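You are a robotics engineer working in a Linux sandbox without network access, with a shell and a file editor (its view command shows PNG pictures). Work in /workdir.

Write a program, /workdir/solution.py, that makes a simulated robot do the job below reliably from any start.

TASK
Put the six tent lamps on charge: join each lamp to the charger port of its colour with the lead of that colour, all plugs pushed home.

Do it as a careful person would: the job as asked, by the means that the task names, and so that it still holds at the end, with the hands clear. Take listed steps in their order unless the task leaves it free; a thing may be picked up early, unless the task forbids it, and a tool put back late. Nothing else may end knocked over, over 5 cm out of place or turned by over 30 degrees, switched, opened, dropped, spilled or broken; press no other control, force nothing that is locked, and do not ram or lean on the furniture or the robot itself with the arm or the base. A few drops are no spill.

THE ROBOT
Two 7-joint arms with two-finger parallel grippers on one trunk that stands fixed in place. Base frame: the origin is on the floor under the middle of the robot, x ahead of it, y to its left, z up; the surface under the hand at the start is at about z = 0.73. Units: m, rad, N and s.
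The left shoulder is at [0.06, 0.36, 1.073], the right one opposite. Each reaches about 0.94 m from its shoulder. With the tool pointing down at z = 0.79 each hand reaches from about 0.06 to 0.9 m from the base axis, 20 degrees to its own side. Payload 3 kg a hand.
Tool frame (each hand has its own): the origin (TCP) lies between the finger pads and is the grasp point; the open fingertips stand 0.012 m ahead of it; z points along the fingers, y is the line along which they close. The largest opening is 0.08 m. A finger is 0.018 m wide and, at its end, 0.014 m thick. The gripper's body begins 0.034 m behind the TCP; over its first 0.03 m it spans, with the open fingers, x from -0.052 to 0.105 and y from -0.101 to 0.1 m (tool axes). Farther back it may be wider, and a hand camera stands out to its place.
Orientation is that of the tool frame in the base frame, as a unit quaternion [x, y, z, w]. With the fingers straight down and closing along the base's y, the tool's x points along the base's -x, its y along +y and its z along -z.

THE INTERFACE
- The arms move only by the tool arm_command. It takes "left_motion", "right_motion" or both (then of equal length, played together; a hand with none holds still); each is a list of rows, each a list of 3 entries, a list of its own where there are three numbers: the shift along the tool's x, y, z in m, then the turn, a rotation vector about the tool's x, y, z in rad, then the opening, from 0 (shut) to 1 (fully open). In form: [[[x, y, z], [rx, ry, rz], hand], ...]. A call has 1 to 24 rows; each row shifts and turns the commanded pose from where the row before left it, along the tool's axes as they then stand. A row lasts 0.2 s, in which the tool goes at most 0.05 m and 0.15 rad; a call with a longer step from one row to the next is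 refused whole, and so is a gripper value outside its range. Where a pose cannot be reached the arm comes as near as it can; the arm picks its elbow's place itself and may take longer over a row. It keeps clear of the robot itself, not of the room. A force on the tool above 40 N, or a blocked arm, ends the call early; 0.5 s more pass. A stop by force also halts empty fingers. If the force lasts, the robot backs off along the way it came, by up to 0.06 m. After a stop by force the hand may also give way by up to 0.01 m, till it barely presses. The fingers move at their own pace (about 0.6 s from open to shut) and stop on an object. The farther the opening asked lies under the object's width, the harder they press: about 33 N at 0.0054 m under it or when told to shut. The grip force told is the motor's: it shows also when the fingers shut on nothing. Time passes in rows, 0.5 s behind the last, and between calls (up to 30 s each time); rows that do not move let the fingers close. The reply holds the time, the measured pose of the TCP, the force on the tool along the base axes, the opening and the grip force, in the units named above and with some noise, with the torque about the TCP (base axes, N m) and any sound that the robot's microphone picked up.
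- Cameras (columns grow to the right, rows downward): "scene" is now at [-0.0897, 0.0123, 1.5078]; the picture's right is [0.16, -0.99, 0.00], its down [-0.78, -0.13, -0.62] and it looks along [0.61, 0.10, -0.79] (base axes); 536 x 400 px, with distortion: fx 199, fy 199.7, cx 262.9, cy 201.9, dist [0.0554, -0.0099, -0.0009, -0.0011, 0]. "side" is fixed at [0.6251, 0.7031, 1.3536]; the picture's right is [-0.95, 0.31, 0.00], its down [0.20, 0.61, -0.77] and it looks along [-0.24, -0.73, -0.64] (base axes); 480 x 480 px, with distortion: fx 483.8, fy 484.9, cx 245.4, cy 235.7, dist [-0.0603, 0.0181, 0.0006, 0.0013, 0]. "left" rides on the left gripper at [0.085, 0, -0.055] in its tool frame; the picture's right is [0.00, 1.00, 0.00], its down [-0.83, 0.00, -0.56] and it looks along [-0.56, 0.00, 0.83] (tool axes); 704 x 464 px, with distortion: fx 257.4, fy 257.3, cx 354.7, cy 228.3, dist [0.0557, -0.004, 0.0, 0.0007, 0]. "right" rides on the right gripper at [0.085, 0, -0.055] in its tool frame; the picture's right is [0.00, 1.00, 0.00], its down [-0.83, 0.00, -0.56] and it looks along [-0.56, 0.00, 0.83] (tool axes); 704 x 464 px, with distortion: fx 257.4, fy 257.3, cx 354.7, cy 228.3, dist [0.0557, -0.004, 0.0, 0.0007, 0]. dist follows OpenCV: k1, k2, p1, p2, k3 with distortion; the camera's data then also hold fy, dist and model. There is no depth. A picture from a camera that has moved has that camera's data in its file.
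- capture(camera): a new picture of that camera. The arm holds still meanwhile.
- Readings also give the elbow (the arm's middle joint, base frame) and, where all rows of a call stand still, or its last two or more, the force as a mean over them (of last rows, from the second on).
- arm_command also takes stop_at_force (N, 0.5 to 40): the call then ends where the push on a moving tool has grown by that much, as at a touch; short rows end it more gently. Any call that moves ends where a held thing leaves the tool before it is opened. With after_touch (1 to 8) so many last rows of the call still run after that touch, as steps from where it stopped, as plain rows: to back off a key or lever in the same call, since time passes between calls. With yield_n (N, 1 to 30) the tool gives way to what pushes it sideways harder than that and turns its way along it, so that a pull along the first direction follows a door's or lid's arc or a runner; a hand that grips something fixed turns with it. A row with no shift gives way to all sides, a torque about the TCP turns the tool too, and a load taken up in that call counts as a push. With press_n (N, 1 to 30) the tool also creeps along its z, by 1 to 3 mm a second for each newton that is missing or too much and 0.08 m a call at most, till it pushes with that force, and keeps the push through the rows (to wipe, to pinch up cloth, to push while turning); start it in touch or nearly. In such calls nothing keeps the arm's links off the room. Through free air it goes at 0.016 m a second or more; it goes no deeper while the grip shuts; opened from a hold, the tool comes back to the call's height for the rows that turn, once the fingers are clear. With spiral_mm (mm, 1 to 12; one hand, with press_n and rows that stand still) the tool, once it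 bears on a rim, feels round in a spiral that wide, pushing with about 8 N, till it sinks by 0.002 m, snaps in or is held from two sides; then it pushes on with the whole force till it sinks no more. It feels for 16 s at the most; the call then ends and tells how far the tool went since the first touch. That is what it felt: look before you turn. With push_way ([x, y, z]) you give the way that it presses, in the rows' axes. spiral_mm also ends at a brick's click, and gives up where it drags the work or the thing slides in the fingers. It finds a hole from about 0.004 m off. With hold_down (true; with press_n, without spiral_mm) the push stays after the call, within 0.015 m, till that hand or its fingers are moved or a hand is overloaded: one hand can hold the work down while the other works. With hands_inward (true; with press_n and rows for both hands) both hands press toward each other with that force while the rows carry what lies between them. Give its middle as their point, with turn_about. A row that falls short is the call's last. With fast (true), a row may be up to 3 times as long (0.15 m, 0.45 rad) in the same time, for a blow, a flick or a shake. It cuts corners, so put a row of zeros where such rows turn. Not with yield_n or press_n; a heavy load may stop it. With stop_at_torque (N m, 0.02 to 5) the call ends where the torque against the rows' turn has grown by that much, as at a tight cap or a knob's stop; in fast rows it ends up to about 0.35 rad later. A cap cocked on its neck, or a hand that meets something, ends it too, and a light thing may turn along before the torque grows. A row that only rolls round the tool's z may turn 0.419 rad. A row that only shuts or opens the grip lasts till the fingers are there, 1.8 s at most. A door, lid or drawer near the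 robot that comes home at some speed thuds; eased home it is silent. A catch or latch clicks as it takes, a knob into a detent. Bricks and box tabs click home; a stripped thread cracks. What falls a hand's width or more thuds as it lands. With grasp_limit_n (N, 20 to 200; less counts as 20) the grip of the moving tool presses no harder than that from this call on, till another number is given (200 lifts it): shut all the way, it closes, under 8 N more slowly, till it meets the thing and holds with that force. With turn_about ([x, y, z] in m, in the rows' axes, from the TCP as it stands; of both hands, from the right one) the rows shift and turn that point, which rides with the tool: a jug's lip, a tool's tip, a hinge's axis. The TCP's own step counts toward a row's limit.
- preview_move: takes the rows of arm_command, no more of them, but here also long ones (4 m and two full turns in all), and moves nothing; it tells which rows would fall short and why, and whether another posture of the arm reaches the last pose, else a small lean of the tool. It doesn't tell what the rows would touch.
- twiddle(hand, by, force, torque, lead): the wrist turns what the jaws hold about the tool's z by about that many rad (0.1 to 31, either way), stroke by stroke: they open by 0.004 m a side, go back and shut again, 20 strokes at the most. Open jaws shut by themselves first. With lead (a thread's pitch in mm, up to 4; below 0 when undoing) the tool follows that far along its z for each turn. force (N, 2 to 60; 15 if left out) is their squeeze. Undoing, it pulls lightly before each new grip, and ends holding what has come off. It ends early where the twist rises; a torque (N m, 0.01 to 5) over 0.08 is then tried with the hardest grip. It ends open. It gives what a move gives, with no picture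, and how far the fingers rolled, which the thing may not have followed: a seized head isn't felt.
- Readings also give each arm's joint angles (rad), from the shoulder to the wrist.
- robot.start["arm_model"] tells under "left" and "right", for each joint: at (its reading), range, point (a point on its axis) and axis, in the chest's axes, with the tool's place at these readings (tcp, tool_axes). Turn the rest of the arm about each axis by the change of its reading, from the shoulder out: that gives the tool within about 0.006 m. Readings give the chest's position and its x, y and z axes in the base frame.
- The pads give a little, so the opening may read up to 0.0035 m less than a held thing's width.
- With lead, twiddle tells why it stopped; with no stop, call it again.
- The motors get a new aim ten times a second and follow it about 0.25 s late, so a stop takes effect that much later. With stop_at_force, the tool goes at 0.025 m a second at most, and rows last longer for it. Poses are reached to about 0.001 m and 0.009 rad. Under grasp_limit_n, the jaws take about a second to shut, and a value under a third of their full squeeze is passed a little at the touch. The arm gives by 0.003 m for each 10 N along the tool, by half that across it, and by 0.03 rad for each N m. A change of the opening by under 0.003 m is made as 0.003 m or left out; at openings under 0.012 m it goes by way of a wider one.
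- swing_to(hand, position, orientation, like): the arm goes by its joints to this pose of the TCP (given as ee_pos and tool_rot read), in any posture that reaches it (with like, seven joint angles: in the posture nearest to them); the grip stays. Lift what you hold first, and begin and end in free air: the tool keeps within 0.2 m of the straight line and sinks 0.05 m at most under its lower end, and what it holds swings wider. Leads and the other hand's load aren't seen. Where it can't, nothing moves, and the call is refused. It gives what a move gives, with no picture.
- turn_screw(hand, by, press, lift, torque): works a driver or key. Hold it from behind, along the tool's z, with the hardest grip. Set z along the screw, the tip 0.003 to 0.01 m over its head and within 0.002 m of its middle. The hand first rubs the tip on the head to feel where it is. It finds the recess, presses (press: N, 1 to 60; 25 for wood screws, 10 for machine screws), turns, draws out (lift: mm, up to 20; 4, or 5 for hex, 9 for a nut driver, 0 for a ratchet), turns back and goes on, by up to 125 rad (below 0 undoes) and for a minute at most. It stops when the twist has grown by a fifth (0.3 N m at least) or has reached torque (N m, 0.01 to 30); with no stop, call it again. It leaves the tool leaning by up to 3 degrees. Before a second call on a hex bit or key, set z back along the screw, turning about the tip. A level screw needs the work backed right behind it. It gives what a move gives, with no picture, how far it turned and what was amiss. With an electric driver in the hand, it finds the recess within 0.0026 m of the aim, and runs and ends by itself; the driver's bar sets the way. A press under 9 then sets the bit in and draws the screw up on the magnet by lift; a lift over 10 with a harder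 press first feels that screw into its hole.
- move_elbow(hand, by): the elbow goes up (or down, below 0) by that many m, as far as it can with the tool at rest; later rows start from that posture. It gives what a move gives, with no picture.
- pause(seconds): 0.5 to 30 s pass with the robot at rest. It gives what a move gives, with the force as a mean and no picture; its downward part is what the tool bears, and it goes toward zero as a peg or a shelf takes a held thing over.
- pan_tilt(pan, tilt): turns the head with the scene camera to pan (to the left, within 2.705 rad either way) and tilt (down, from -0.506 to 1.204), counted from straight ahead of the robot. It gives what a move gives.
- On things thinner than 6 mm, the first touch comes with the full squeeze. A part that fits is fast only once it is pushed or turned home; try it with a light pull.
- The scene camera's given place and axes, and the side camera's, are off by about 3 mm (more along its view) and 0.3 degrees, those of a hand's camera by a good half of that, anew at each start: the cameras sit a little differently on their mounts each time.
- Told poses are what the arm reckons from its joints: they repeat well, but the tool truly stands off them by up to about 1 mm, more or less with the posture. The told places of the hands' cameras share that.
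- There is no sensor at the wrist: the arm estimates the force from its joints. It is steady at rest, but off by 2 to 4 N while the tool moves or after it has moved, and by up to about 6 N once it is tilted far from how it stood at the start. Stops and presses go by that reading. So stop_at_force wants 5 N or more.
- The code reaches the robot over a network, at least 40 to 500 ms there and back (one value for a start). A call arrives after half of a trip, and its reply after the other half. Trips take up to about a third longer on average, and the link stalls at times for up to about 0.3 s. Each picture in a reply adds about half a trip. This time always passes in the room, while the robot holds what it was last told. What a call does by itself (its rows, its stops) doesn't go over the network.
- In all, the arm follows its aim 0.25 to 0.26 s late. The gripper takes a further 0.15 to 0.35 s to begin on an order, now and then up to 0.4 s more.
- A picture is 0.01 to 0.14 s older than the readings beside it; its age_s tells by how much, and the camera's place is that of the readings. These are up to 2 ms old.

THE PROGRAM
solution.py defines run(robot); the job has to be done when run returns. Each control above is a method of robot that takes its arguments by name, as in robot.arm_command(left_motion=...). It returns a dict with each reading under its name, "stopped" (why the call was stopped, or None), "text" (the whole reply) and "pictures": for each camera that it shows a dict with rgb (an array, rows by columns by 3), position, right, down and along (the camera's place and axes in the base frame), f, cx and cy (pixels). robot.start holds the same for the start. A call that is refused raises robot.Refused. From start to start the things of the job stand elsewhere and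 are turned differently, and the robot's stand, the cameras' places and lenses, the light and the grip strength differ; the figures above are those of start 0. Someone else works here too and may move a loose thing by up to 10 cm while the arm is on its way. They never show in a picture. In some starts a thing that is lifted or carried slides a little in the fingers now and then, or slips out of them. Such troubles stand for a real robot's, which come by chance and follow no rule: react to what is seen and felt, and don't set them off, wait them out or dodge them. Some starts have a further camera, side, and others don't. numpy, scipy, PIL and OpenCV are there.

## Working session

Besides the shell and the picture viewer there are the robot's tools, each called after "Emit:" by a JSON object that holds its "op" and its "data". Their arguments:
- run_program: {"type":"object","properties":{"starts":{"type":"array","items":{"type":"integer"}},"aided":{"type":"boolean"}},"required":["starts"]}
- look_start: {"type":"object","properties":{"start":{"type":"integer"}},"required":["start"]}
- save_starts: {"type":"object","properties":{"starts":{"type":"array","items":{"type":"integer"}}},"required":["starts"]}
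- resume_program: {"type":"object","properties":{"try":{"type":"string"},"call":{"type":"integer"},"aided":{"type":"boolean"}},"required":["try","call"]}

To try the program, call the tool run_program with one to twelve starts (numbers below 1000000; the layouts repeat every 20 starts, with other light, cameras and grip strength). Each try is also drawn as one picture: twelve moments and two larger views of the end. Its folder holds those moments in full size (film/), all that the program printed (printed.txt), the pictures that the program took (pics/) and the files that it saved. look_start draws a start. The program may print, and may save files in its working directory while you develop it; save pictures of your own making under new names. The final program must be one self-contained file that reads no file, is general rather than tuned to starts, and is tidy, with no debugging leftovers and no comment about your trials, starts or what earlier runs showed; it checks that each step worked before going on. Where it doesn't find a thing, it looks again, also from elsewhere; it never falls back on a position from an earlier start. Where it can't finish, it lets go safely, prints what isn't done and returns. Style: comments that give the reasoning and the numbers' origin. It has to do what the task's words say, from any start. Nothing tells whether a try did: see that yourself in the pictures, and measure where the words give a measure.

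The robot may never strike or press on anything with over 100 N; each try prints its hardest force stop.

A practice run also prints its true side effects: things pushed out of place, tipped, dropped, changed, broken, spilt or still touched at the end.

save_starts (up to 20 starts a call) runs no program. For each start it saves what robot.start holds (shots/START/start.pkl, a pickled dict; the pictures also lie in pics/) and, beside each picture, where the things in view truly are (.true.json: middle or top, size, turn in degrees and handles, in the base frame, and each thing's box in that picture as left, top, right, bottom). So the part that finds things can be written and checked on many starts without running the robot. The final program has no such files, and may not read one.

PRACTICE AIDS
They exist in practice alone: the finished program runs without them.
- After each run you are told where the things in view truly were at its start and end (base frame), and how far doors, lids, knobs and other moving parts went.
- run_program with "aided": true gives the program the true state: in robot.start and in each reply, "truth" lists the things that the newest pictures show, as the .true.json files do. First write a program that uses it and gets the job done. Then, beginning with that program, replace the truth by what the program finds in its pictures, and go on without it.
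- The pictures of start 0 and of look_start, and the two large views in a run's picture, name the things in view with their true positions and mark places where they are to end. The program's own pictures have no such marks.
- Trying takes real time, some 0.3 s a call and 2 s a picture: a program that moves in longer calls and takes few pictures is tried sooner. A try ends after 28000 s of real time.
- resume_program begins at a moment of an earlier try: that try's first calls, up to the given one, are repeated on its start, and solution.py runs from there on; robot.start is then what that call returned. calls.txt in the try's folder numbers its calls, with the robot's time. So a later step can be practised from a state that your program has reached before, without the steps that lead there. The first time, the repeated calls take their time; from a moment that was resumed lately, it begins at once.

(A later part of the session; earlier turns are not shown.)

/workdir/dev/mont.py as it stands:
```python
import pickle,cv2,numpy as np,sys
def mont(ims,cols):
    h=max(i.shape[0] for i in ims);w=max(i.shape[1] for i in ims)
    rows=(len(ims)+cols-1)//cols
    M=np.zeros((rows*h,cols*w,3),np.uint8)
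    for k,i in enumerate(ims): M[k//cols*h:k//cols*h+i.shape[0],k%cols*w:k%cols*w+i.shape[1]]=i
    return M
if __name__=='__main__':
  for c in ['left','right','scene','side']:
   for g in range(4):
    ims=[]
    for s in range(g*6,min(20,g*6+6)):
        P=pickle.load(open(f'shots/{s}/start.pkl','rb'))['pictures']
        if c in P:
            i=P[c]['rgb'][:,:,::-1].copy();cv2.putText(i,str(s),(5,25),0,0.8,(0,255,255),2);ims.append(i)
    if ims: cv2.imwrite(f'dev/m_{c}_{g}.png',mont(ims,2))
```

View /workdir/dev/m_left_0.png

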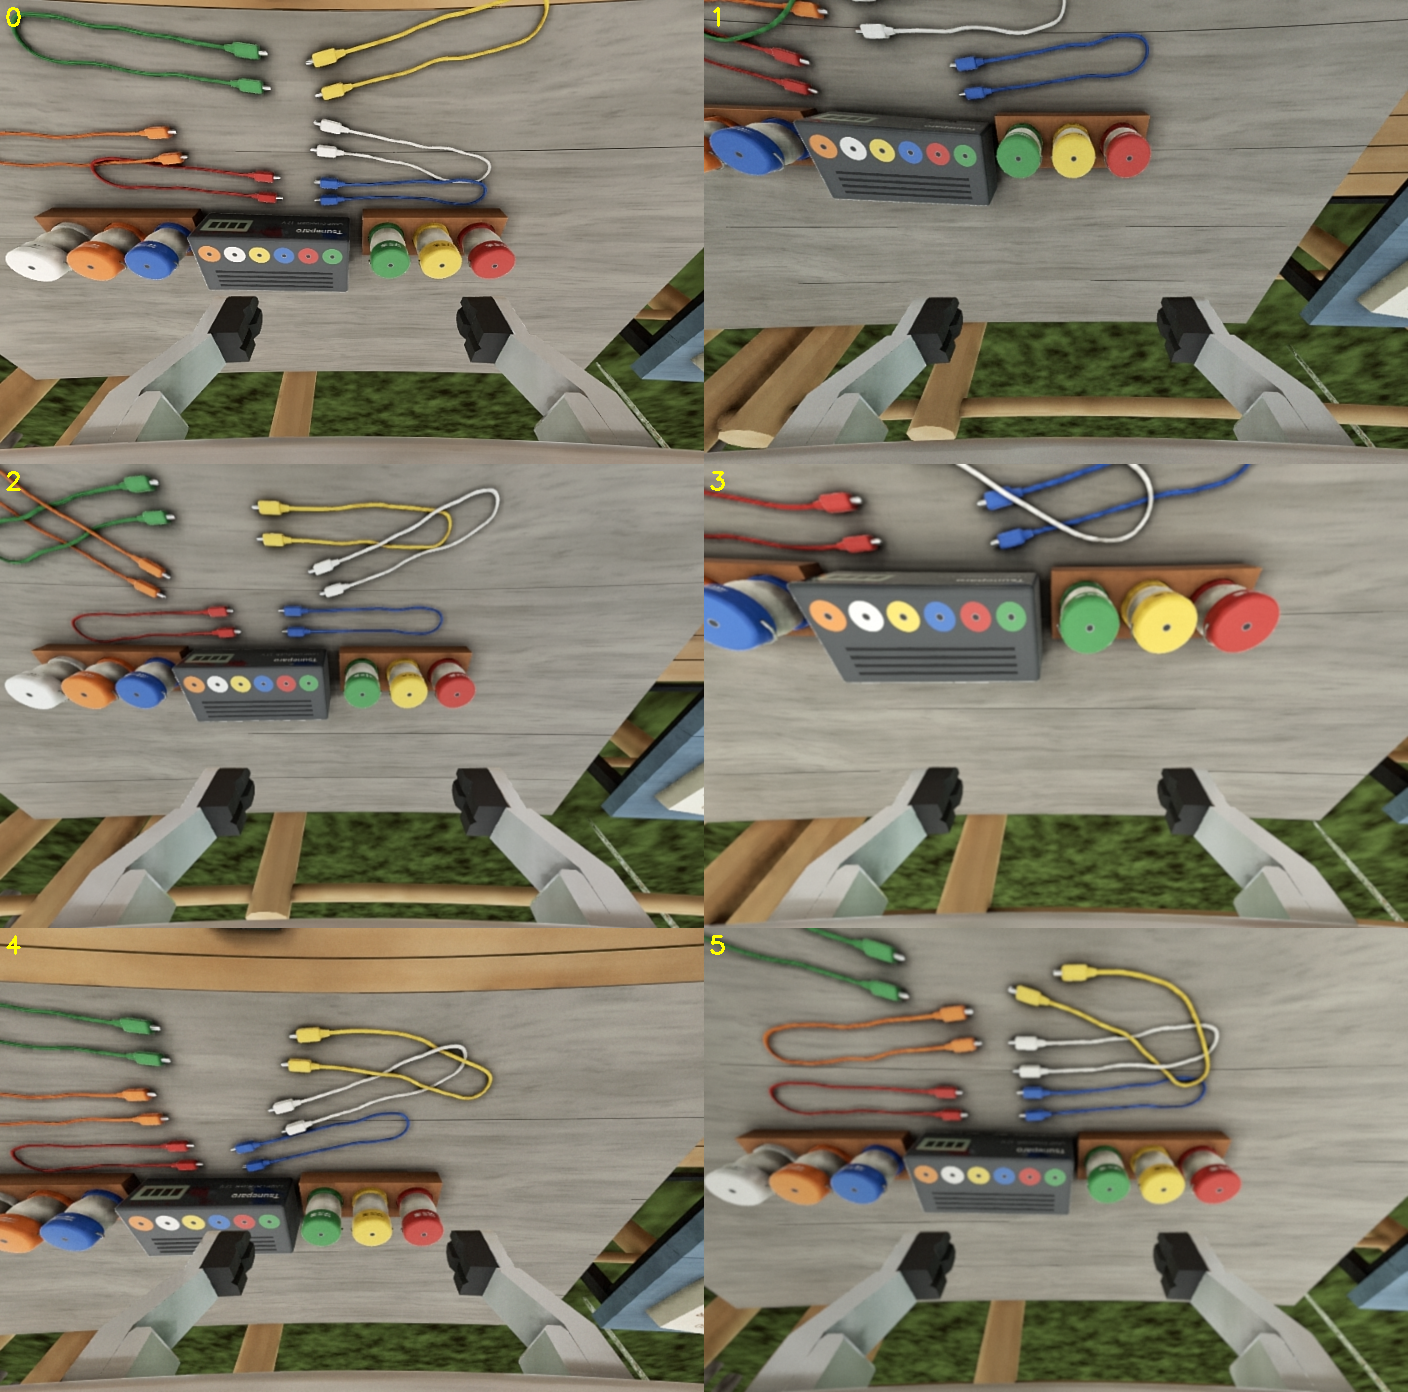

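View /workdir/dev/m_left_1.png

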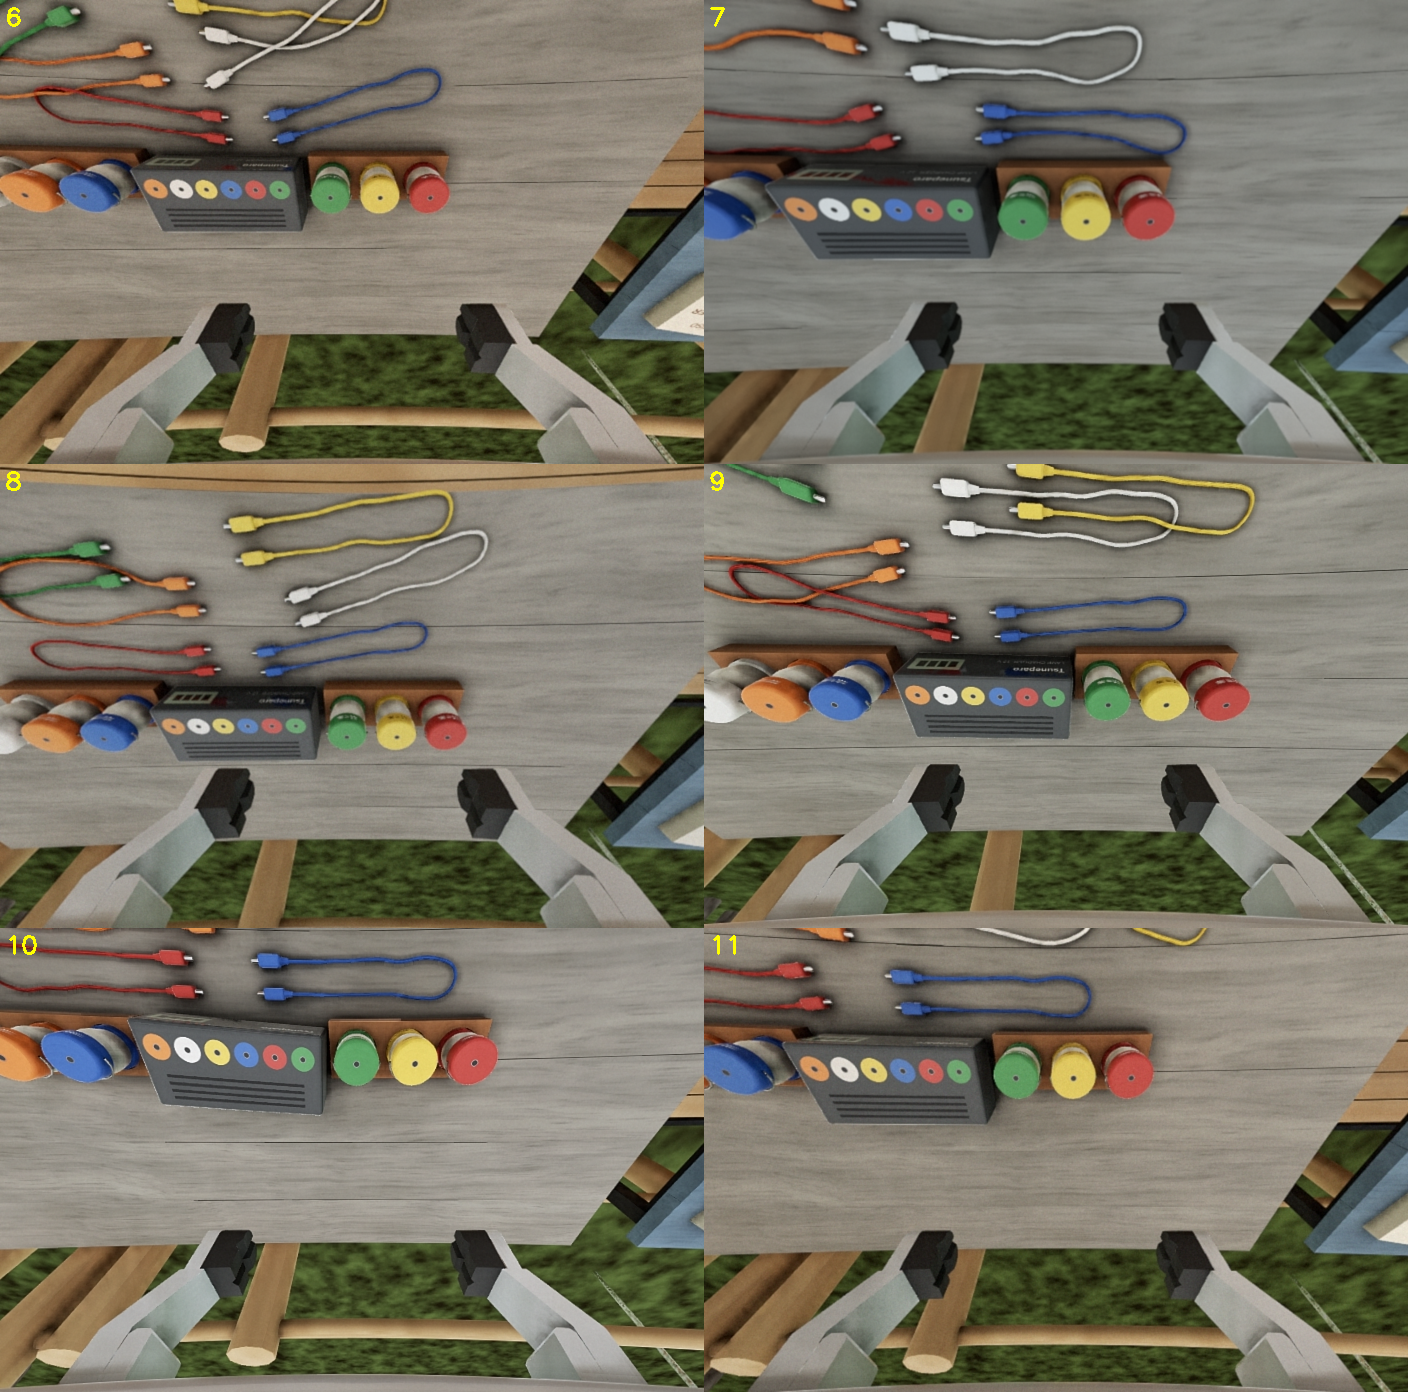

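View /workdir/dev/m_side_0.png

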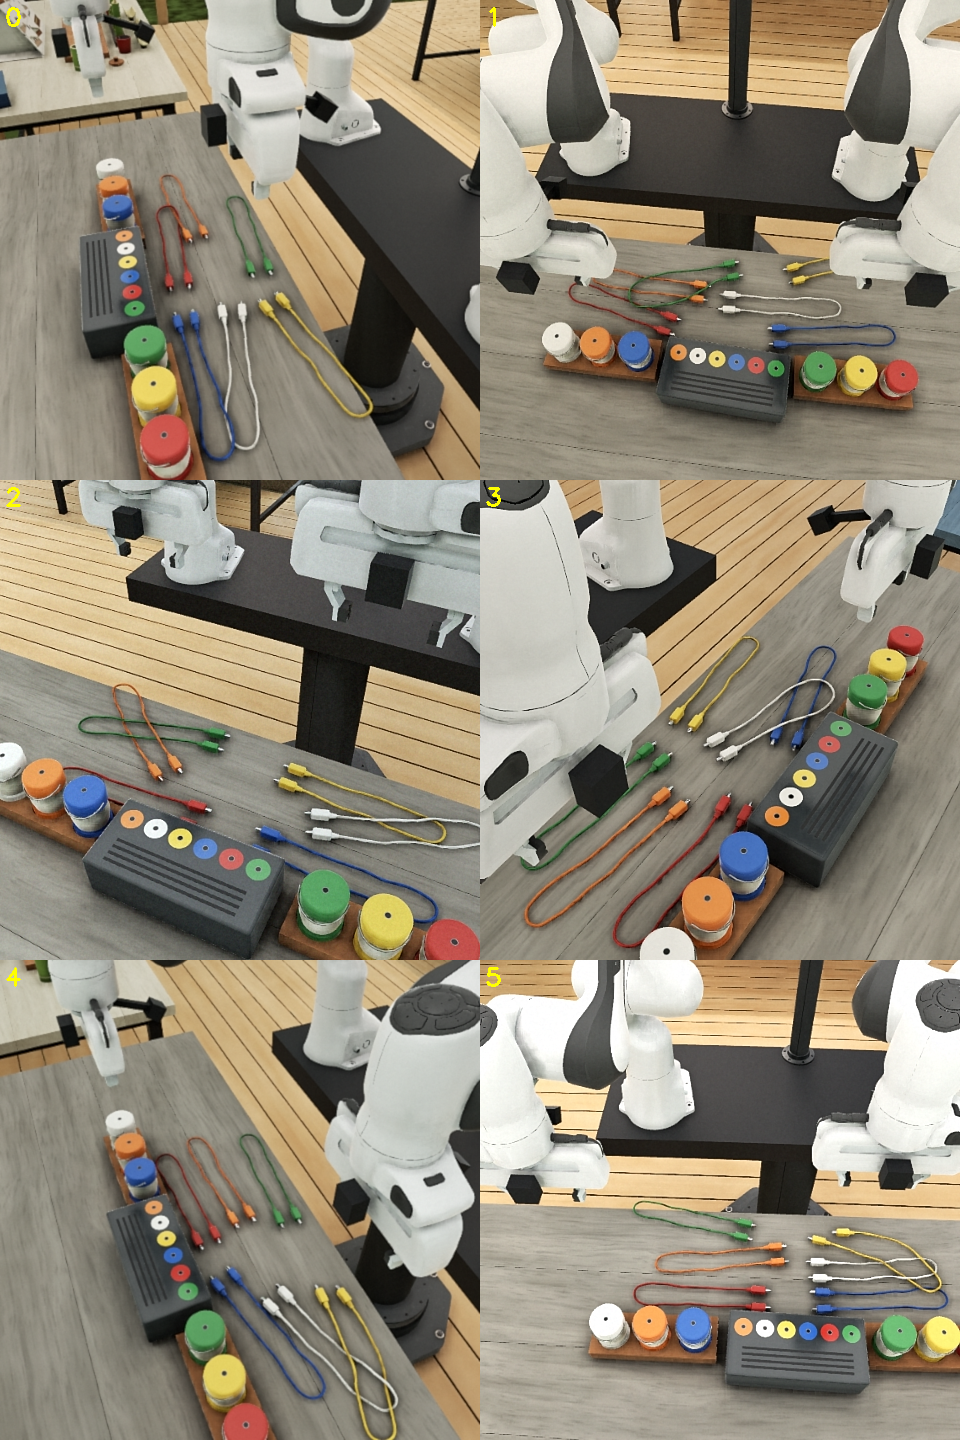

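```bash
cd /workdir; cat > dev/plan.py <<'E'
import json,numpy as np,cv2
cols=dict(red=(0,0,255),yellow=(0,220,220),green=(0,160,0),blue=(255,0,0),orange=(0,128,255),white=(255,255,255))
ims=[]
from mont import mont
names=set()
for s in range(20):
    T={}
    for c in ['scene','left','right','side']:
        for t in json.load(open(f'shots/{s}/pics/000_{c}.true.json'))['things']:
            T[(t['name'],tuple(t['centre']))]=t; names.add(t['name'])
    im=np.full((260,500,3),90,np.uint8)
    P=lambda p:(int(250-p[1]*500),int(260-(p[0]-0.25)*500))
    for t in T.values():
        c=cols.get(t['name'].split()[0],(0,0,0))
        if 'corners' in t: cv2.polylines(im,[np.array([P(p) for p in t['corners']])],True,c,1)
        else: cv2.circle(im,P(t['centre']),3,c,-1)
    cv2.putText(im,str(s),(5,25),0,0.8,(0,255,255),2)
    ims.append(im)
    a=np.array([t['centre'] for t in T.values() if 'plug' in t['name']])
    print(s,len(a),a.min(0),a.max(0))
print(names)
cv2.imwrite('dev/plans.png',mont(ims,4))
E
python3 dev/plan.py
```

```text
0 10 [ 0.385 -0.04   0.736] [0.572 0.191 0.737]
1 10 [ 0.336 -0.084  0.736] [0.516 0.187 0.736]
2 10 [ 0.532 -0.1    0.736] [0.715 0.109 0.737]
3 10 [ 0.38  -0.07   0.736] [0.572 0.137 0.736]
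4 10 [0.384 0.039 0.736] [0.573 0.263 0.736]
5 10 [ 0.38  -0.143  0.736] [0.562 0.066 0.736]
6 10 [ 0.486 -0.155  0.736] [0.672 0.095 0.736]
7 10 [ 0.476 -0.083  0.736] [0.669 0.134 0.736]
8 10 [ 0.529 -0.131  0.736] [0.72  0.056 0.736]
9 10 [ 0.439 -0.109  0.736] [0.624 0.127 0.736]
10 10 [ 0.333 -0.028  0.736] [0.513 0.187 0.736]
11 10 [ 0.447 -0.172  0.736] [0.616 0.119 0.736]
12 10 [ 0.341 -0.13   0.736] [0.521 0.081 0.736]
13 10 [0.391 0.02  0.736] [0.564 0.207 0.737]
14 10 [0.378 0.058 0.736] [0.565 0.223 0.736]
15 10 [ 0.342 -0.173  0.736] [0.517 0.083 0.736]
16 10 [ 0.429 -0.205  0.736] [0.625 0.033 0.736]
17 10 [0.384 0.028 0.736] [0.568 0.234 0.736]
18 10 [ 0.402 -0.041  0.736] [0.565 0.226 0.737]
19 10 [ 0.396 -0.072  0.736] [0.577 0.187 0.737]
{'green plug', 'green lead', 'yellow lead', 'yellow plug', 'blue lead', 'red lead', 'white lead', 'blue plug', 'orange lead', 'red plug', 'orange plug'}
```

View /workdir/dev/plans.png

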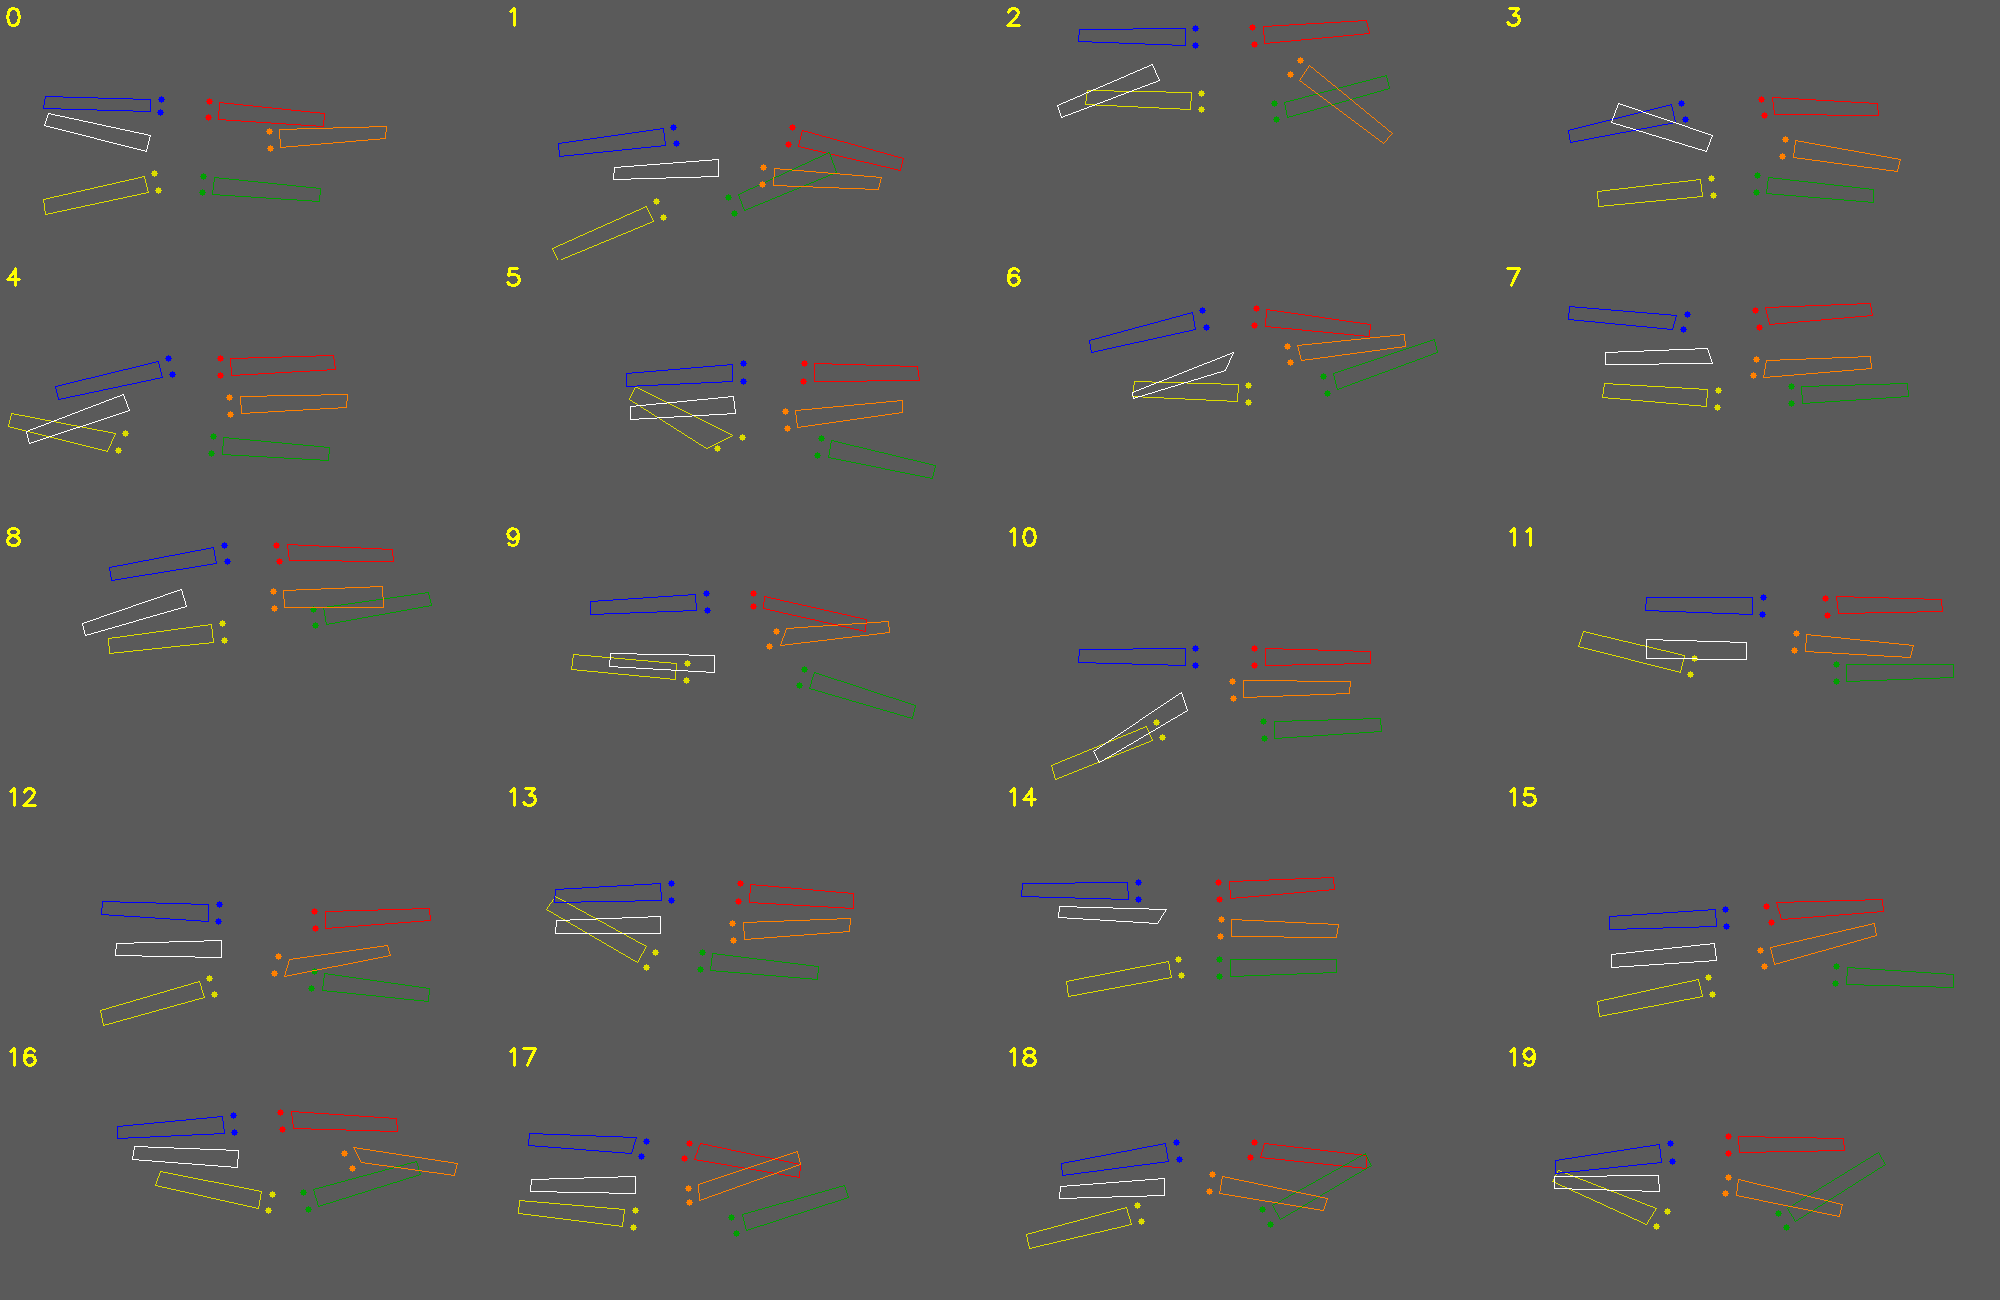

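```bash
cd /workdir; cat > dev/base.py <<'E'
import time, pickle, numpy as np, cv2
from scipy.spatial.transform import Rotation as Rot
np.set_printoptions(precision=4,suppress=True,linewidth=200)
DOWN=np.array([[-1.,0,0],[0,1,0],[0,0,-1]])
def rv(v): return Rot.from_rotvec(v).as_matrix()
def Rz(a): return rv([0,0,np.radians(a)])
def Ry(a): return rv([0,np.radians(a),0])
def Rx(a): return rv([np.radians(a),0,0])
class Bot:
    def __init__(s,robot):
        s.r=robot; s.last=robot.start; s.grip={h:min(1,s.last[h+'_grip_width']/0.08) for h in('left','right')}; s.n=0
    def pose(s,h): return np.array(s.last[h+'_ee_pos']),Rot.from_quat(s.last[h+'_tool_rot']).as_matrix()
    def call(s,name,**k):
        t=time.time(); r=getattr(s.r,name)(**k)
        if 'left_ee_pos' in r: s.last=r
        print(f'[{name} {time.time()-t:.1f}s t={r.get("time")}] stopped={r.get("stopped")} pics={list(r.get("pictures",{}))}')
        return r
    def rows(s,h,way,g=None,step=0.045,turn=0.14):
        p,R=s.pose(h); out=[]
        if g is not None: s.grip[h]=g
        for q,Q in way:
            q=np.array(q,float); w=Rot.from_matrix(R.T@Q).as_rotvec()
            n=max(1,int(np.ceil(max(np.linalg.norm(q-p)/step,np.linalg.norm(w)/turn))))
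            d=(q-p)/n
            for i in range(n):
                out.append([(R.T@d).tolist(),(w/n).tolist(),float(s.grip[h])]); R=R@rv(w/n)
            p=q
        return out
    def go(s,h,p,R,g=None,step=0.045,turn=0.14,**k):
        rows=s.rows(h,[(p,R)],g,step,turn)
        for i in range(0,len(rows),24):
            r=s.call('arm_command',**{h+'_motion':rows[i:i+24]},**k)
            if r['stopped']: break
        q,Q=s.pose(h); print('  ',h,'at',q,'err',q-p,Rot.from_matrix(Q@R.T).as_rotvec(),'F',r[h+'_ft_force'],'w',r[h+'_grip_width'],r[h+'_grasp_force'],'q',r[h+'_joint angles'])
        return r
    def cap(s,c,name=None):
        r=s.call('capture',camera=c); s.n+=1
        pickle.dump(r,open(f'cap_{name or s.n}.pkl','wb'))
        return r['pictures'][c]
E
cat dev/base.py > solution.py; cat >> solution.py <<'E'
def run(robot):
    b=Bot(robot)
    r=b.go('right',[0.5,-0.35,1.0],DOWN); print(r['text'])
    b.go('left',[0.62,0.13,0.92],DOWN); b.cap('left'); print(b.last['text'])
    b.go('left',[0.62,0.30,0.92],DOWN); b.cap('left')
    b.go('left',[0.50,0.15,0.82],DOWN); b.cap('left')
    b.go('left',[0.50,0.25,0.86],Ry(-35)@DOWN); b.cap('left')
    b.go('left',[0.42,0.15,0.77],DOWN,g=0.17); b.cap('left')
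    b.go('left',[0.5,0.10,1.0],DOWN,g=0.17)
    b.go('right',[0.5,-0.12,0.98],Rx(45)@Rz(90)@DOWN); b.cap('right')
    b.go('left',[0.5,0.10,1.0],Rz(-90)@DOWN,g=0.17); b.cap('right')
    print(robot.preview_move(left_motion=[[[0,0,0.1],[0,1.0,0],1],[[-0.9,0,0.],[0,0,0],1]]))
E
```

```text
(no output)
```

Emit:
{"op": "run_program", "data": {"starts": [0]}}

```text
start 0: the program ran to its end; ended at 23 s after 17 calls; force stops 0; side effects: none; picture: runs/002_start0/film.png
truly, at the start (base frame, m): red lead middle [0.539, -0.05, 0.733]; red plug middle [0.534, 0.084, 0.736], turned 53.0 degrees; red plug middle [0.568, 0.082, 0.736], turned 122.0 degrees; yellow lead middle [0.377, 0.317, 0.733]; yellow plug middle [0.39, 0.184, 0.736], turned 154.0 degrees; yellow plug middle [0.423, 0.191, 0.736], turned 155.0 degrees; green lead middle [0.388, -0.038, 0.733]; green plug middle [0.385, 0.096, 0.736], turned 76.0 degrees; green plug middle [0.418, 0.093, 0.736], turned 104.0 degrees; blue lead middle [0.559, 0.311, 0.733]; blue plug middle [0.544, 0.179, 0.736], turned 22.0 degrees; blue plug middle [0.572, 0.178, 0.736], turned 9.0 degrees; orange lead middle [0.501, -0.172, 0.733]; orange plug middle [0.474, -0.04, 0.736], turned 105.0 degrees; orange plug middle [0.508, -0.038, 0.737], turned -84.0 degrees; white lead middle [0.508, 0.312, 0.733]
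truly, at the end (base frame, m): red lead middle [0.539, -0.05, 0.733]; red plug middle [0.534, 0.084, 0.736], turned 53.0 degrees; red plug middle [0.568, 0.082, 0.736], turned 122.0 degrees; yellow lead middle [0.377, 0.317, 0.733]; yellow plug middle [0.39, 0.184, 0.736], turned 154.0 degrees; yellow plug middle [0.423, 0.191, 0.736], turned 155.0 degrees; green lead middle [0.388, -0.038, 0.733]; green plug middle [0.385, 0.096, 0.736], turned 76.0 degrees; green plug middle [0.418, 0.093, 0.736], turned 104.0 degrees; blue lead middle [0.559, 0.311, 0.733]; blue plug middle [0.544, 0.179, 0.736], turned 22.0 degrees; blue plug middle [0.572, 0.178, 0.736], turned 9.0 degrees; orange lead middle [0.501, -0.172, 0.733]; orange plug middle [0.474, -0.04, 0.736], turned 105.0 degrees; orange plug middle [0.508, -0.038, 0.737], turned -84.0 degrees; white lead middle [0.508, 0.312, 0.733]
grasp_force: 0.0
right_joint angles: [0.124, -0.227, -0.099, 2.52, -0.03, 0.846, 0.047]
right_elbow: [0.0698, -0.367, 1.3991]
left joints allow a turn about the tool's z of: [4.538, -1.745]
chest position: [-0.0001, 0.0, 1.073]
chest axes: [[1.0, 0.0, 0.0], [0.0, 1.0, 0.0], [0.0, 0.0, 1.0]]
head pan, tilt: [0.164, 0.904]
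[arm_command 2.4s t=6.5] stopped=None pics=[]
   left at [0.62   0.2986 0.9205] err [ 0.     -0.0014  0.0005] [0. 0. 0.] F [-0.4, 1.3, -0.2] w 0.08 0.0 q [0.047, 0.25, 0.063, 2.162, -0.024, 0.73, 0.126]
[capture 1.4s t=None] stopped=None pics=['left']
[arm_command 2.7s t=9.1] stopped=None pics=[]
   left at [0.5003 0.1519 0.8196] err [ 0.0003  0.0019 -0.0004] [0. 0. 0.] F [-0.3, -0.5, -0.1] w 0.08 0.0 q [0.291, 0.312, 0.134, 2.435, -0.105, 0.4, 0.517]
[capture 1.2s t=None] stopped=None pics=['left']
[arm_command 2.7s t=12.0] stopped=None pics=[]
   left at [0.4999 0.2498 0.8603] err [-0.0001 -0.0002  0.0003] [-0.0025  0.0015  0.0013] F [0.2, -0.4, 1.0] w 0.08 0.1 q [1.426, 0.599, -1.229, 2.779, -0.614, -0.569, 1.07]
[capture 2.0s t=None] stopped=None pics=['left']
[arm_command 2.1s t=14.0] stopped=None pics=[]
   left at [0.4198 0.1498 0.7697] err [-0.0002 -0.0002 -0.0003] [0.006 0.    0.002] F [-0.1, 1.2, 0.0] w 0.0143 0.0 q [0.293, 0.356, 0.164, 2.618, -0.347, 0.183, 0.791]
[capture 1.2s t=None] stopped=None pics=['left']
[arm_command 2.2s t=16.0] stopped=None pics=[]
   left at [0.4988 0.1007 1.    ] err [-0.0012  0.0007  0.    ] [-0.006 -0.004  0.   ] F [-1.0, 0.5, -1.4] w 0.0143 0.0 q [0.159, -0.03, 0.374, 2.299, 0.019, 0.864, 0.52]
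[arm_command 3.7s t=19.3] stopped=None pics=[]
   right at [ 0.5002 -0.1199  0.98  ] err [0.0002 0.0001 0.    ] [ 0.0058 -0.0045 -0.0003] F [-1.2, -2.4, -0.4] w 0.08 0.0 q [0.716, -0.042, -0.38, 2.461, 1.152, 0.806, -2.119]
[capture 2.0s t=None] stopped=None pics=['right']
[arm_command 1.9s t=22.5] stopped=None pics=[]
   left at [0.5004 0.0995 0.9998] err [ 0.0004 -0.0005 -0.0002] [ 0.0014  0.0014 -0.0071] F [0.5, 1.4, -1.1] w 0.0143 0.0 q [0.185, -0.019, 0.349, 2.286, 0.007, 0.876, -1.047]
[capture 1.1s t=None] stopped=None pics=['right']
{'stopped': None, 'text': 'left hand would fall short: row 1, 2 (row 1: the arm would meet the other arm; short by 0.017 m and 0.175 rad; no clear posture reaches the last pose from here)', 'left hand would fall short': 'row 1, 2 (row 1: the arm would meet the other arm; short by 0.017 m and 0.175 rad; no clear posture reaches the last pose from here)', 'pictures': {}}
```

```bash
cd /workdir; ls runs/002_start0 runs/002_start0/pics; head -40 runs/002_start0/printed.txt; cat runs/002_start0/calls.txt; cd dev; python3 -c "
from mont import *
import glob
fs=sorted(glob.glob('../runs/002_start0/pics/*.png'));print(fs)
cv2.imwrite('a.png',mont([cv2.imread(f) for f in fs if '000_' not in f],2))"
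```

```text
runs/002_start0:
calls.txt
cap_1.pkl
cap_2.pkl
cap_3.pkl
cap_4.pkl
cap_5.pkl
cap_6.pkl
cap_7.pkl
film
film.png
pics
printed.txt
solution.py

runs/002_start0/pics:
000_left.json
000_left.png
000_right.json
000_right.png
000_scene.json
000_scene.png
000_side.json
000_side.png
003_left.json
003_left.png
006_left.json
006_left.png
008_left.json
008_left.png
011_left.json
011_left.png
013_left.json
013_left.png
017_right.json
017_right.png
019_right.json
019_right.png
[arm_command 2.0s t=1.8] stopped=None pics=[]
   right at [ 0.4997 -0.35    1.0004] err [-0.0003  0.      0.0004] [ 0.004 -0.002  0.002] F [-0.3, -2.0, -1.8] w 0.08 0.0 q [0.124, -0.23, -0.103, 2.522, -0.028, 0.845, 0.042]
time: 1.8
left_ee_pos: [0.4661, 0.22, 1.039]
left_tool_rot: [0.0, 1.0, 0.0, 0.0]
left_ft_force: [0.0, 0.7, 0.0]
left_ft_torque: [-0.02, -0.03, 0.03]
left_grip_width: 0.08
left_grasp_force: 0.1
left_joint angles: [0.216, -0.319, 0.112, 2.499, 0.044, 0.96, 0.298]
left_elbow: [0.037, 0.3561, 1.3992]
right_ee_pos: [0.4997, -0.35, 1.0004]
right_tool_rot: [-0.001, 1.0, 0.002, 0.001]
right_ft_force: [-0.3, -2.0, -1.8]
right_ft_torque: [0.36, 0.16, 0.06]
right_grip_width: 0.08
right_grasp_force: 0.0
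right_joint angles: [0.124, -0.23, -0.103, 2.522, -0.028, 0.845, 0.042]
right_elbow: [0.0691, -0.3669, 1.399]
right joints allow a turn about the tool's z of: [2.094, -3.84]
chest position: [0.0001, 0.0002, 1.073]
chest axes: [[1.0, -0.0001, -0.0002], [0.0001, 1.0, -0.0002], [0.0002, 0.0002, 1.0]]
head pan, tilt: [0.164, 0.904]
[arm_command 2.6s t=4.2] stopped=None pics=[]
   left at [0.6202 0.13   0.9201] err [0.0002 0.     0.0001] [0. 0. 0.] F [-0.5, 1.2, -0.7] w 0.08 0.1 q [0.251, 0.36, 0.145, 2.0, -0.072, 0.787, 0.438]
[capture 1.2s t=None] stopped=None pics=['left']
time: 4.2
left_ee_pos: [0.6202, 0.13, 0.9201]
left_tool_rot: [0.0, 1.0, 0.0, 0.0]
left_ft_force: [-0.5, 1.2, -0.7]
left_ft_torque: [-0.09, -0.22, -0.05]
left_grip_width: 0.08
left_grasp_force: 0.1
left_joint angles: [0.251, 0.36, 0.145, 2.0, -0.072, 0.787, 0.438]
left_elbow: [0.239, 0.3021, 1.3399]
right_ee_pos: [0.4996, -0.3498, 1.0]
right_tool_rot: [0.0, 1.0, 0.0, 0.0]
right_ft_force: [0.2, -1.8, 0.0]
right_ft_torque: [0.28, 0.11, 0.03]
right_grip_width: 0.08
1 1.8 s arm_command
2 4.2 s arm_command
3 4.3 s capture
4 6.5 s arm_command
5 6.7 s capture
6 9.1 s arm_command
7 9.2 s capture
8 12.0 s arm_command
9 12.2 s capture
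10 14.0 s arm_command
11 14.1 s capture
12 16.0 s arm_command
13 19.3 s arm_command
14 19.4 s capture
15 22.5 s arm_command
16 22.6 s capture
17 22.8 s preview_move
['../runs/002_start0/pics/000_left.png', '../runs/002_start0/pics/000_right.png', '../runs/002_start0/pics/000_scene.png', '../runs/002_start0/pics/000_side.png', '../runs/002_start0/pics/003_left.png', '../runs/002_start0/pics/006_left.png', '../runs/002_start0/pics/008_left.png', '../runs/002_start0/pics/011_left.png', '../runs/002_start0/pics/013_left.png', '../runs/002_start0/pics/017_right.png', '../runs/002_start0/pics/019_right.png']
```

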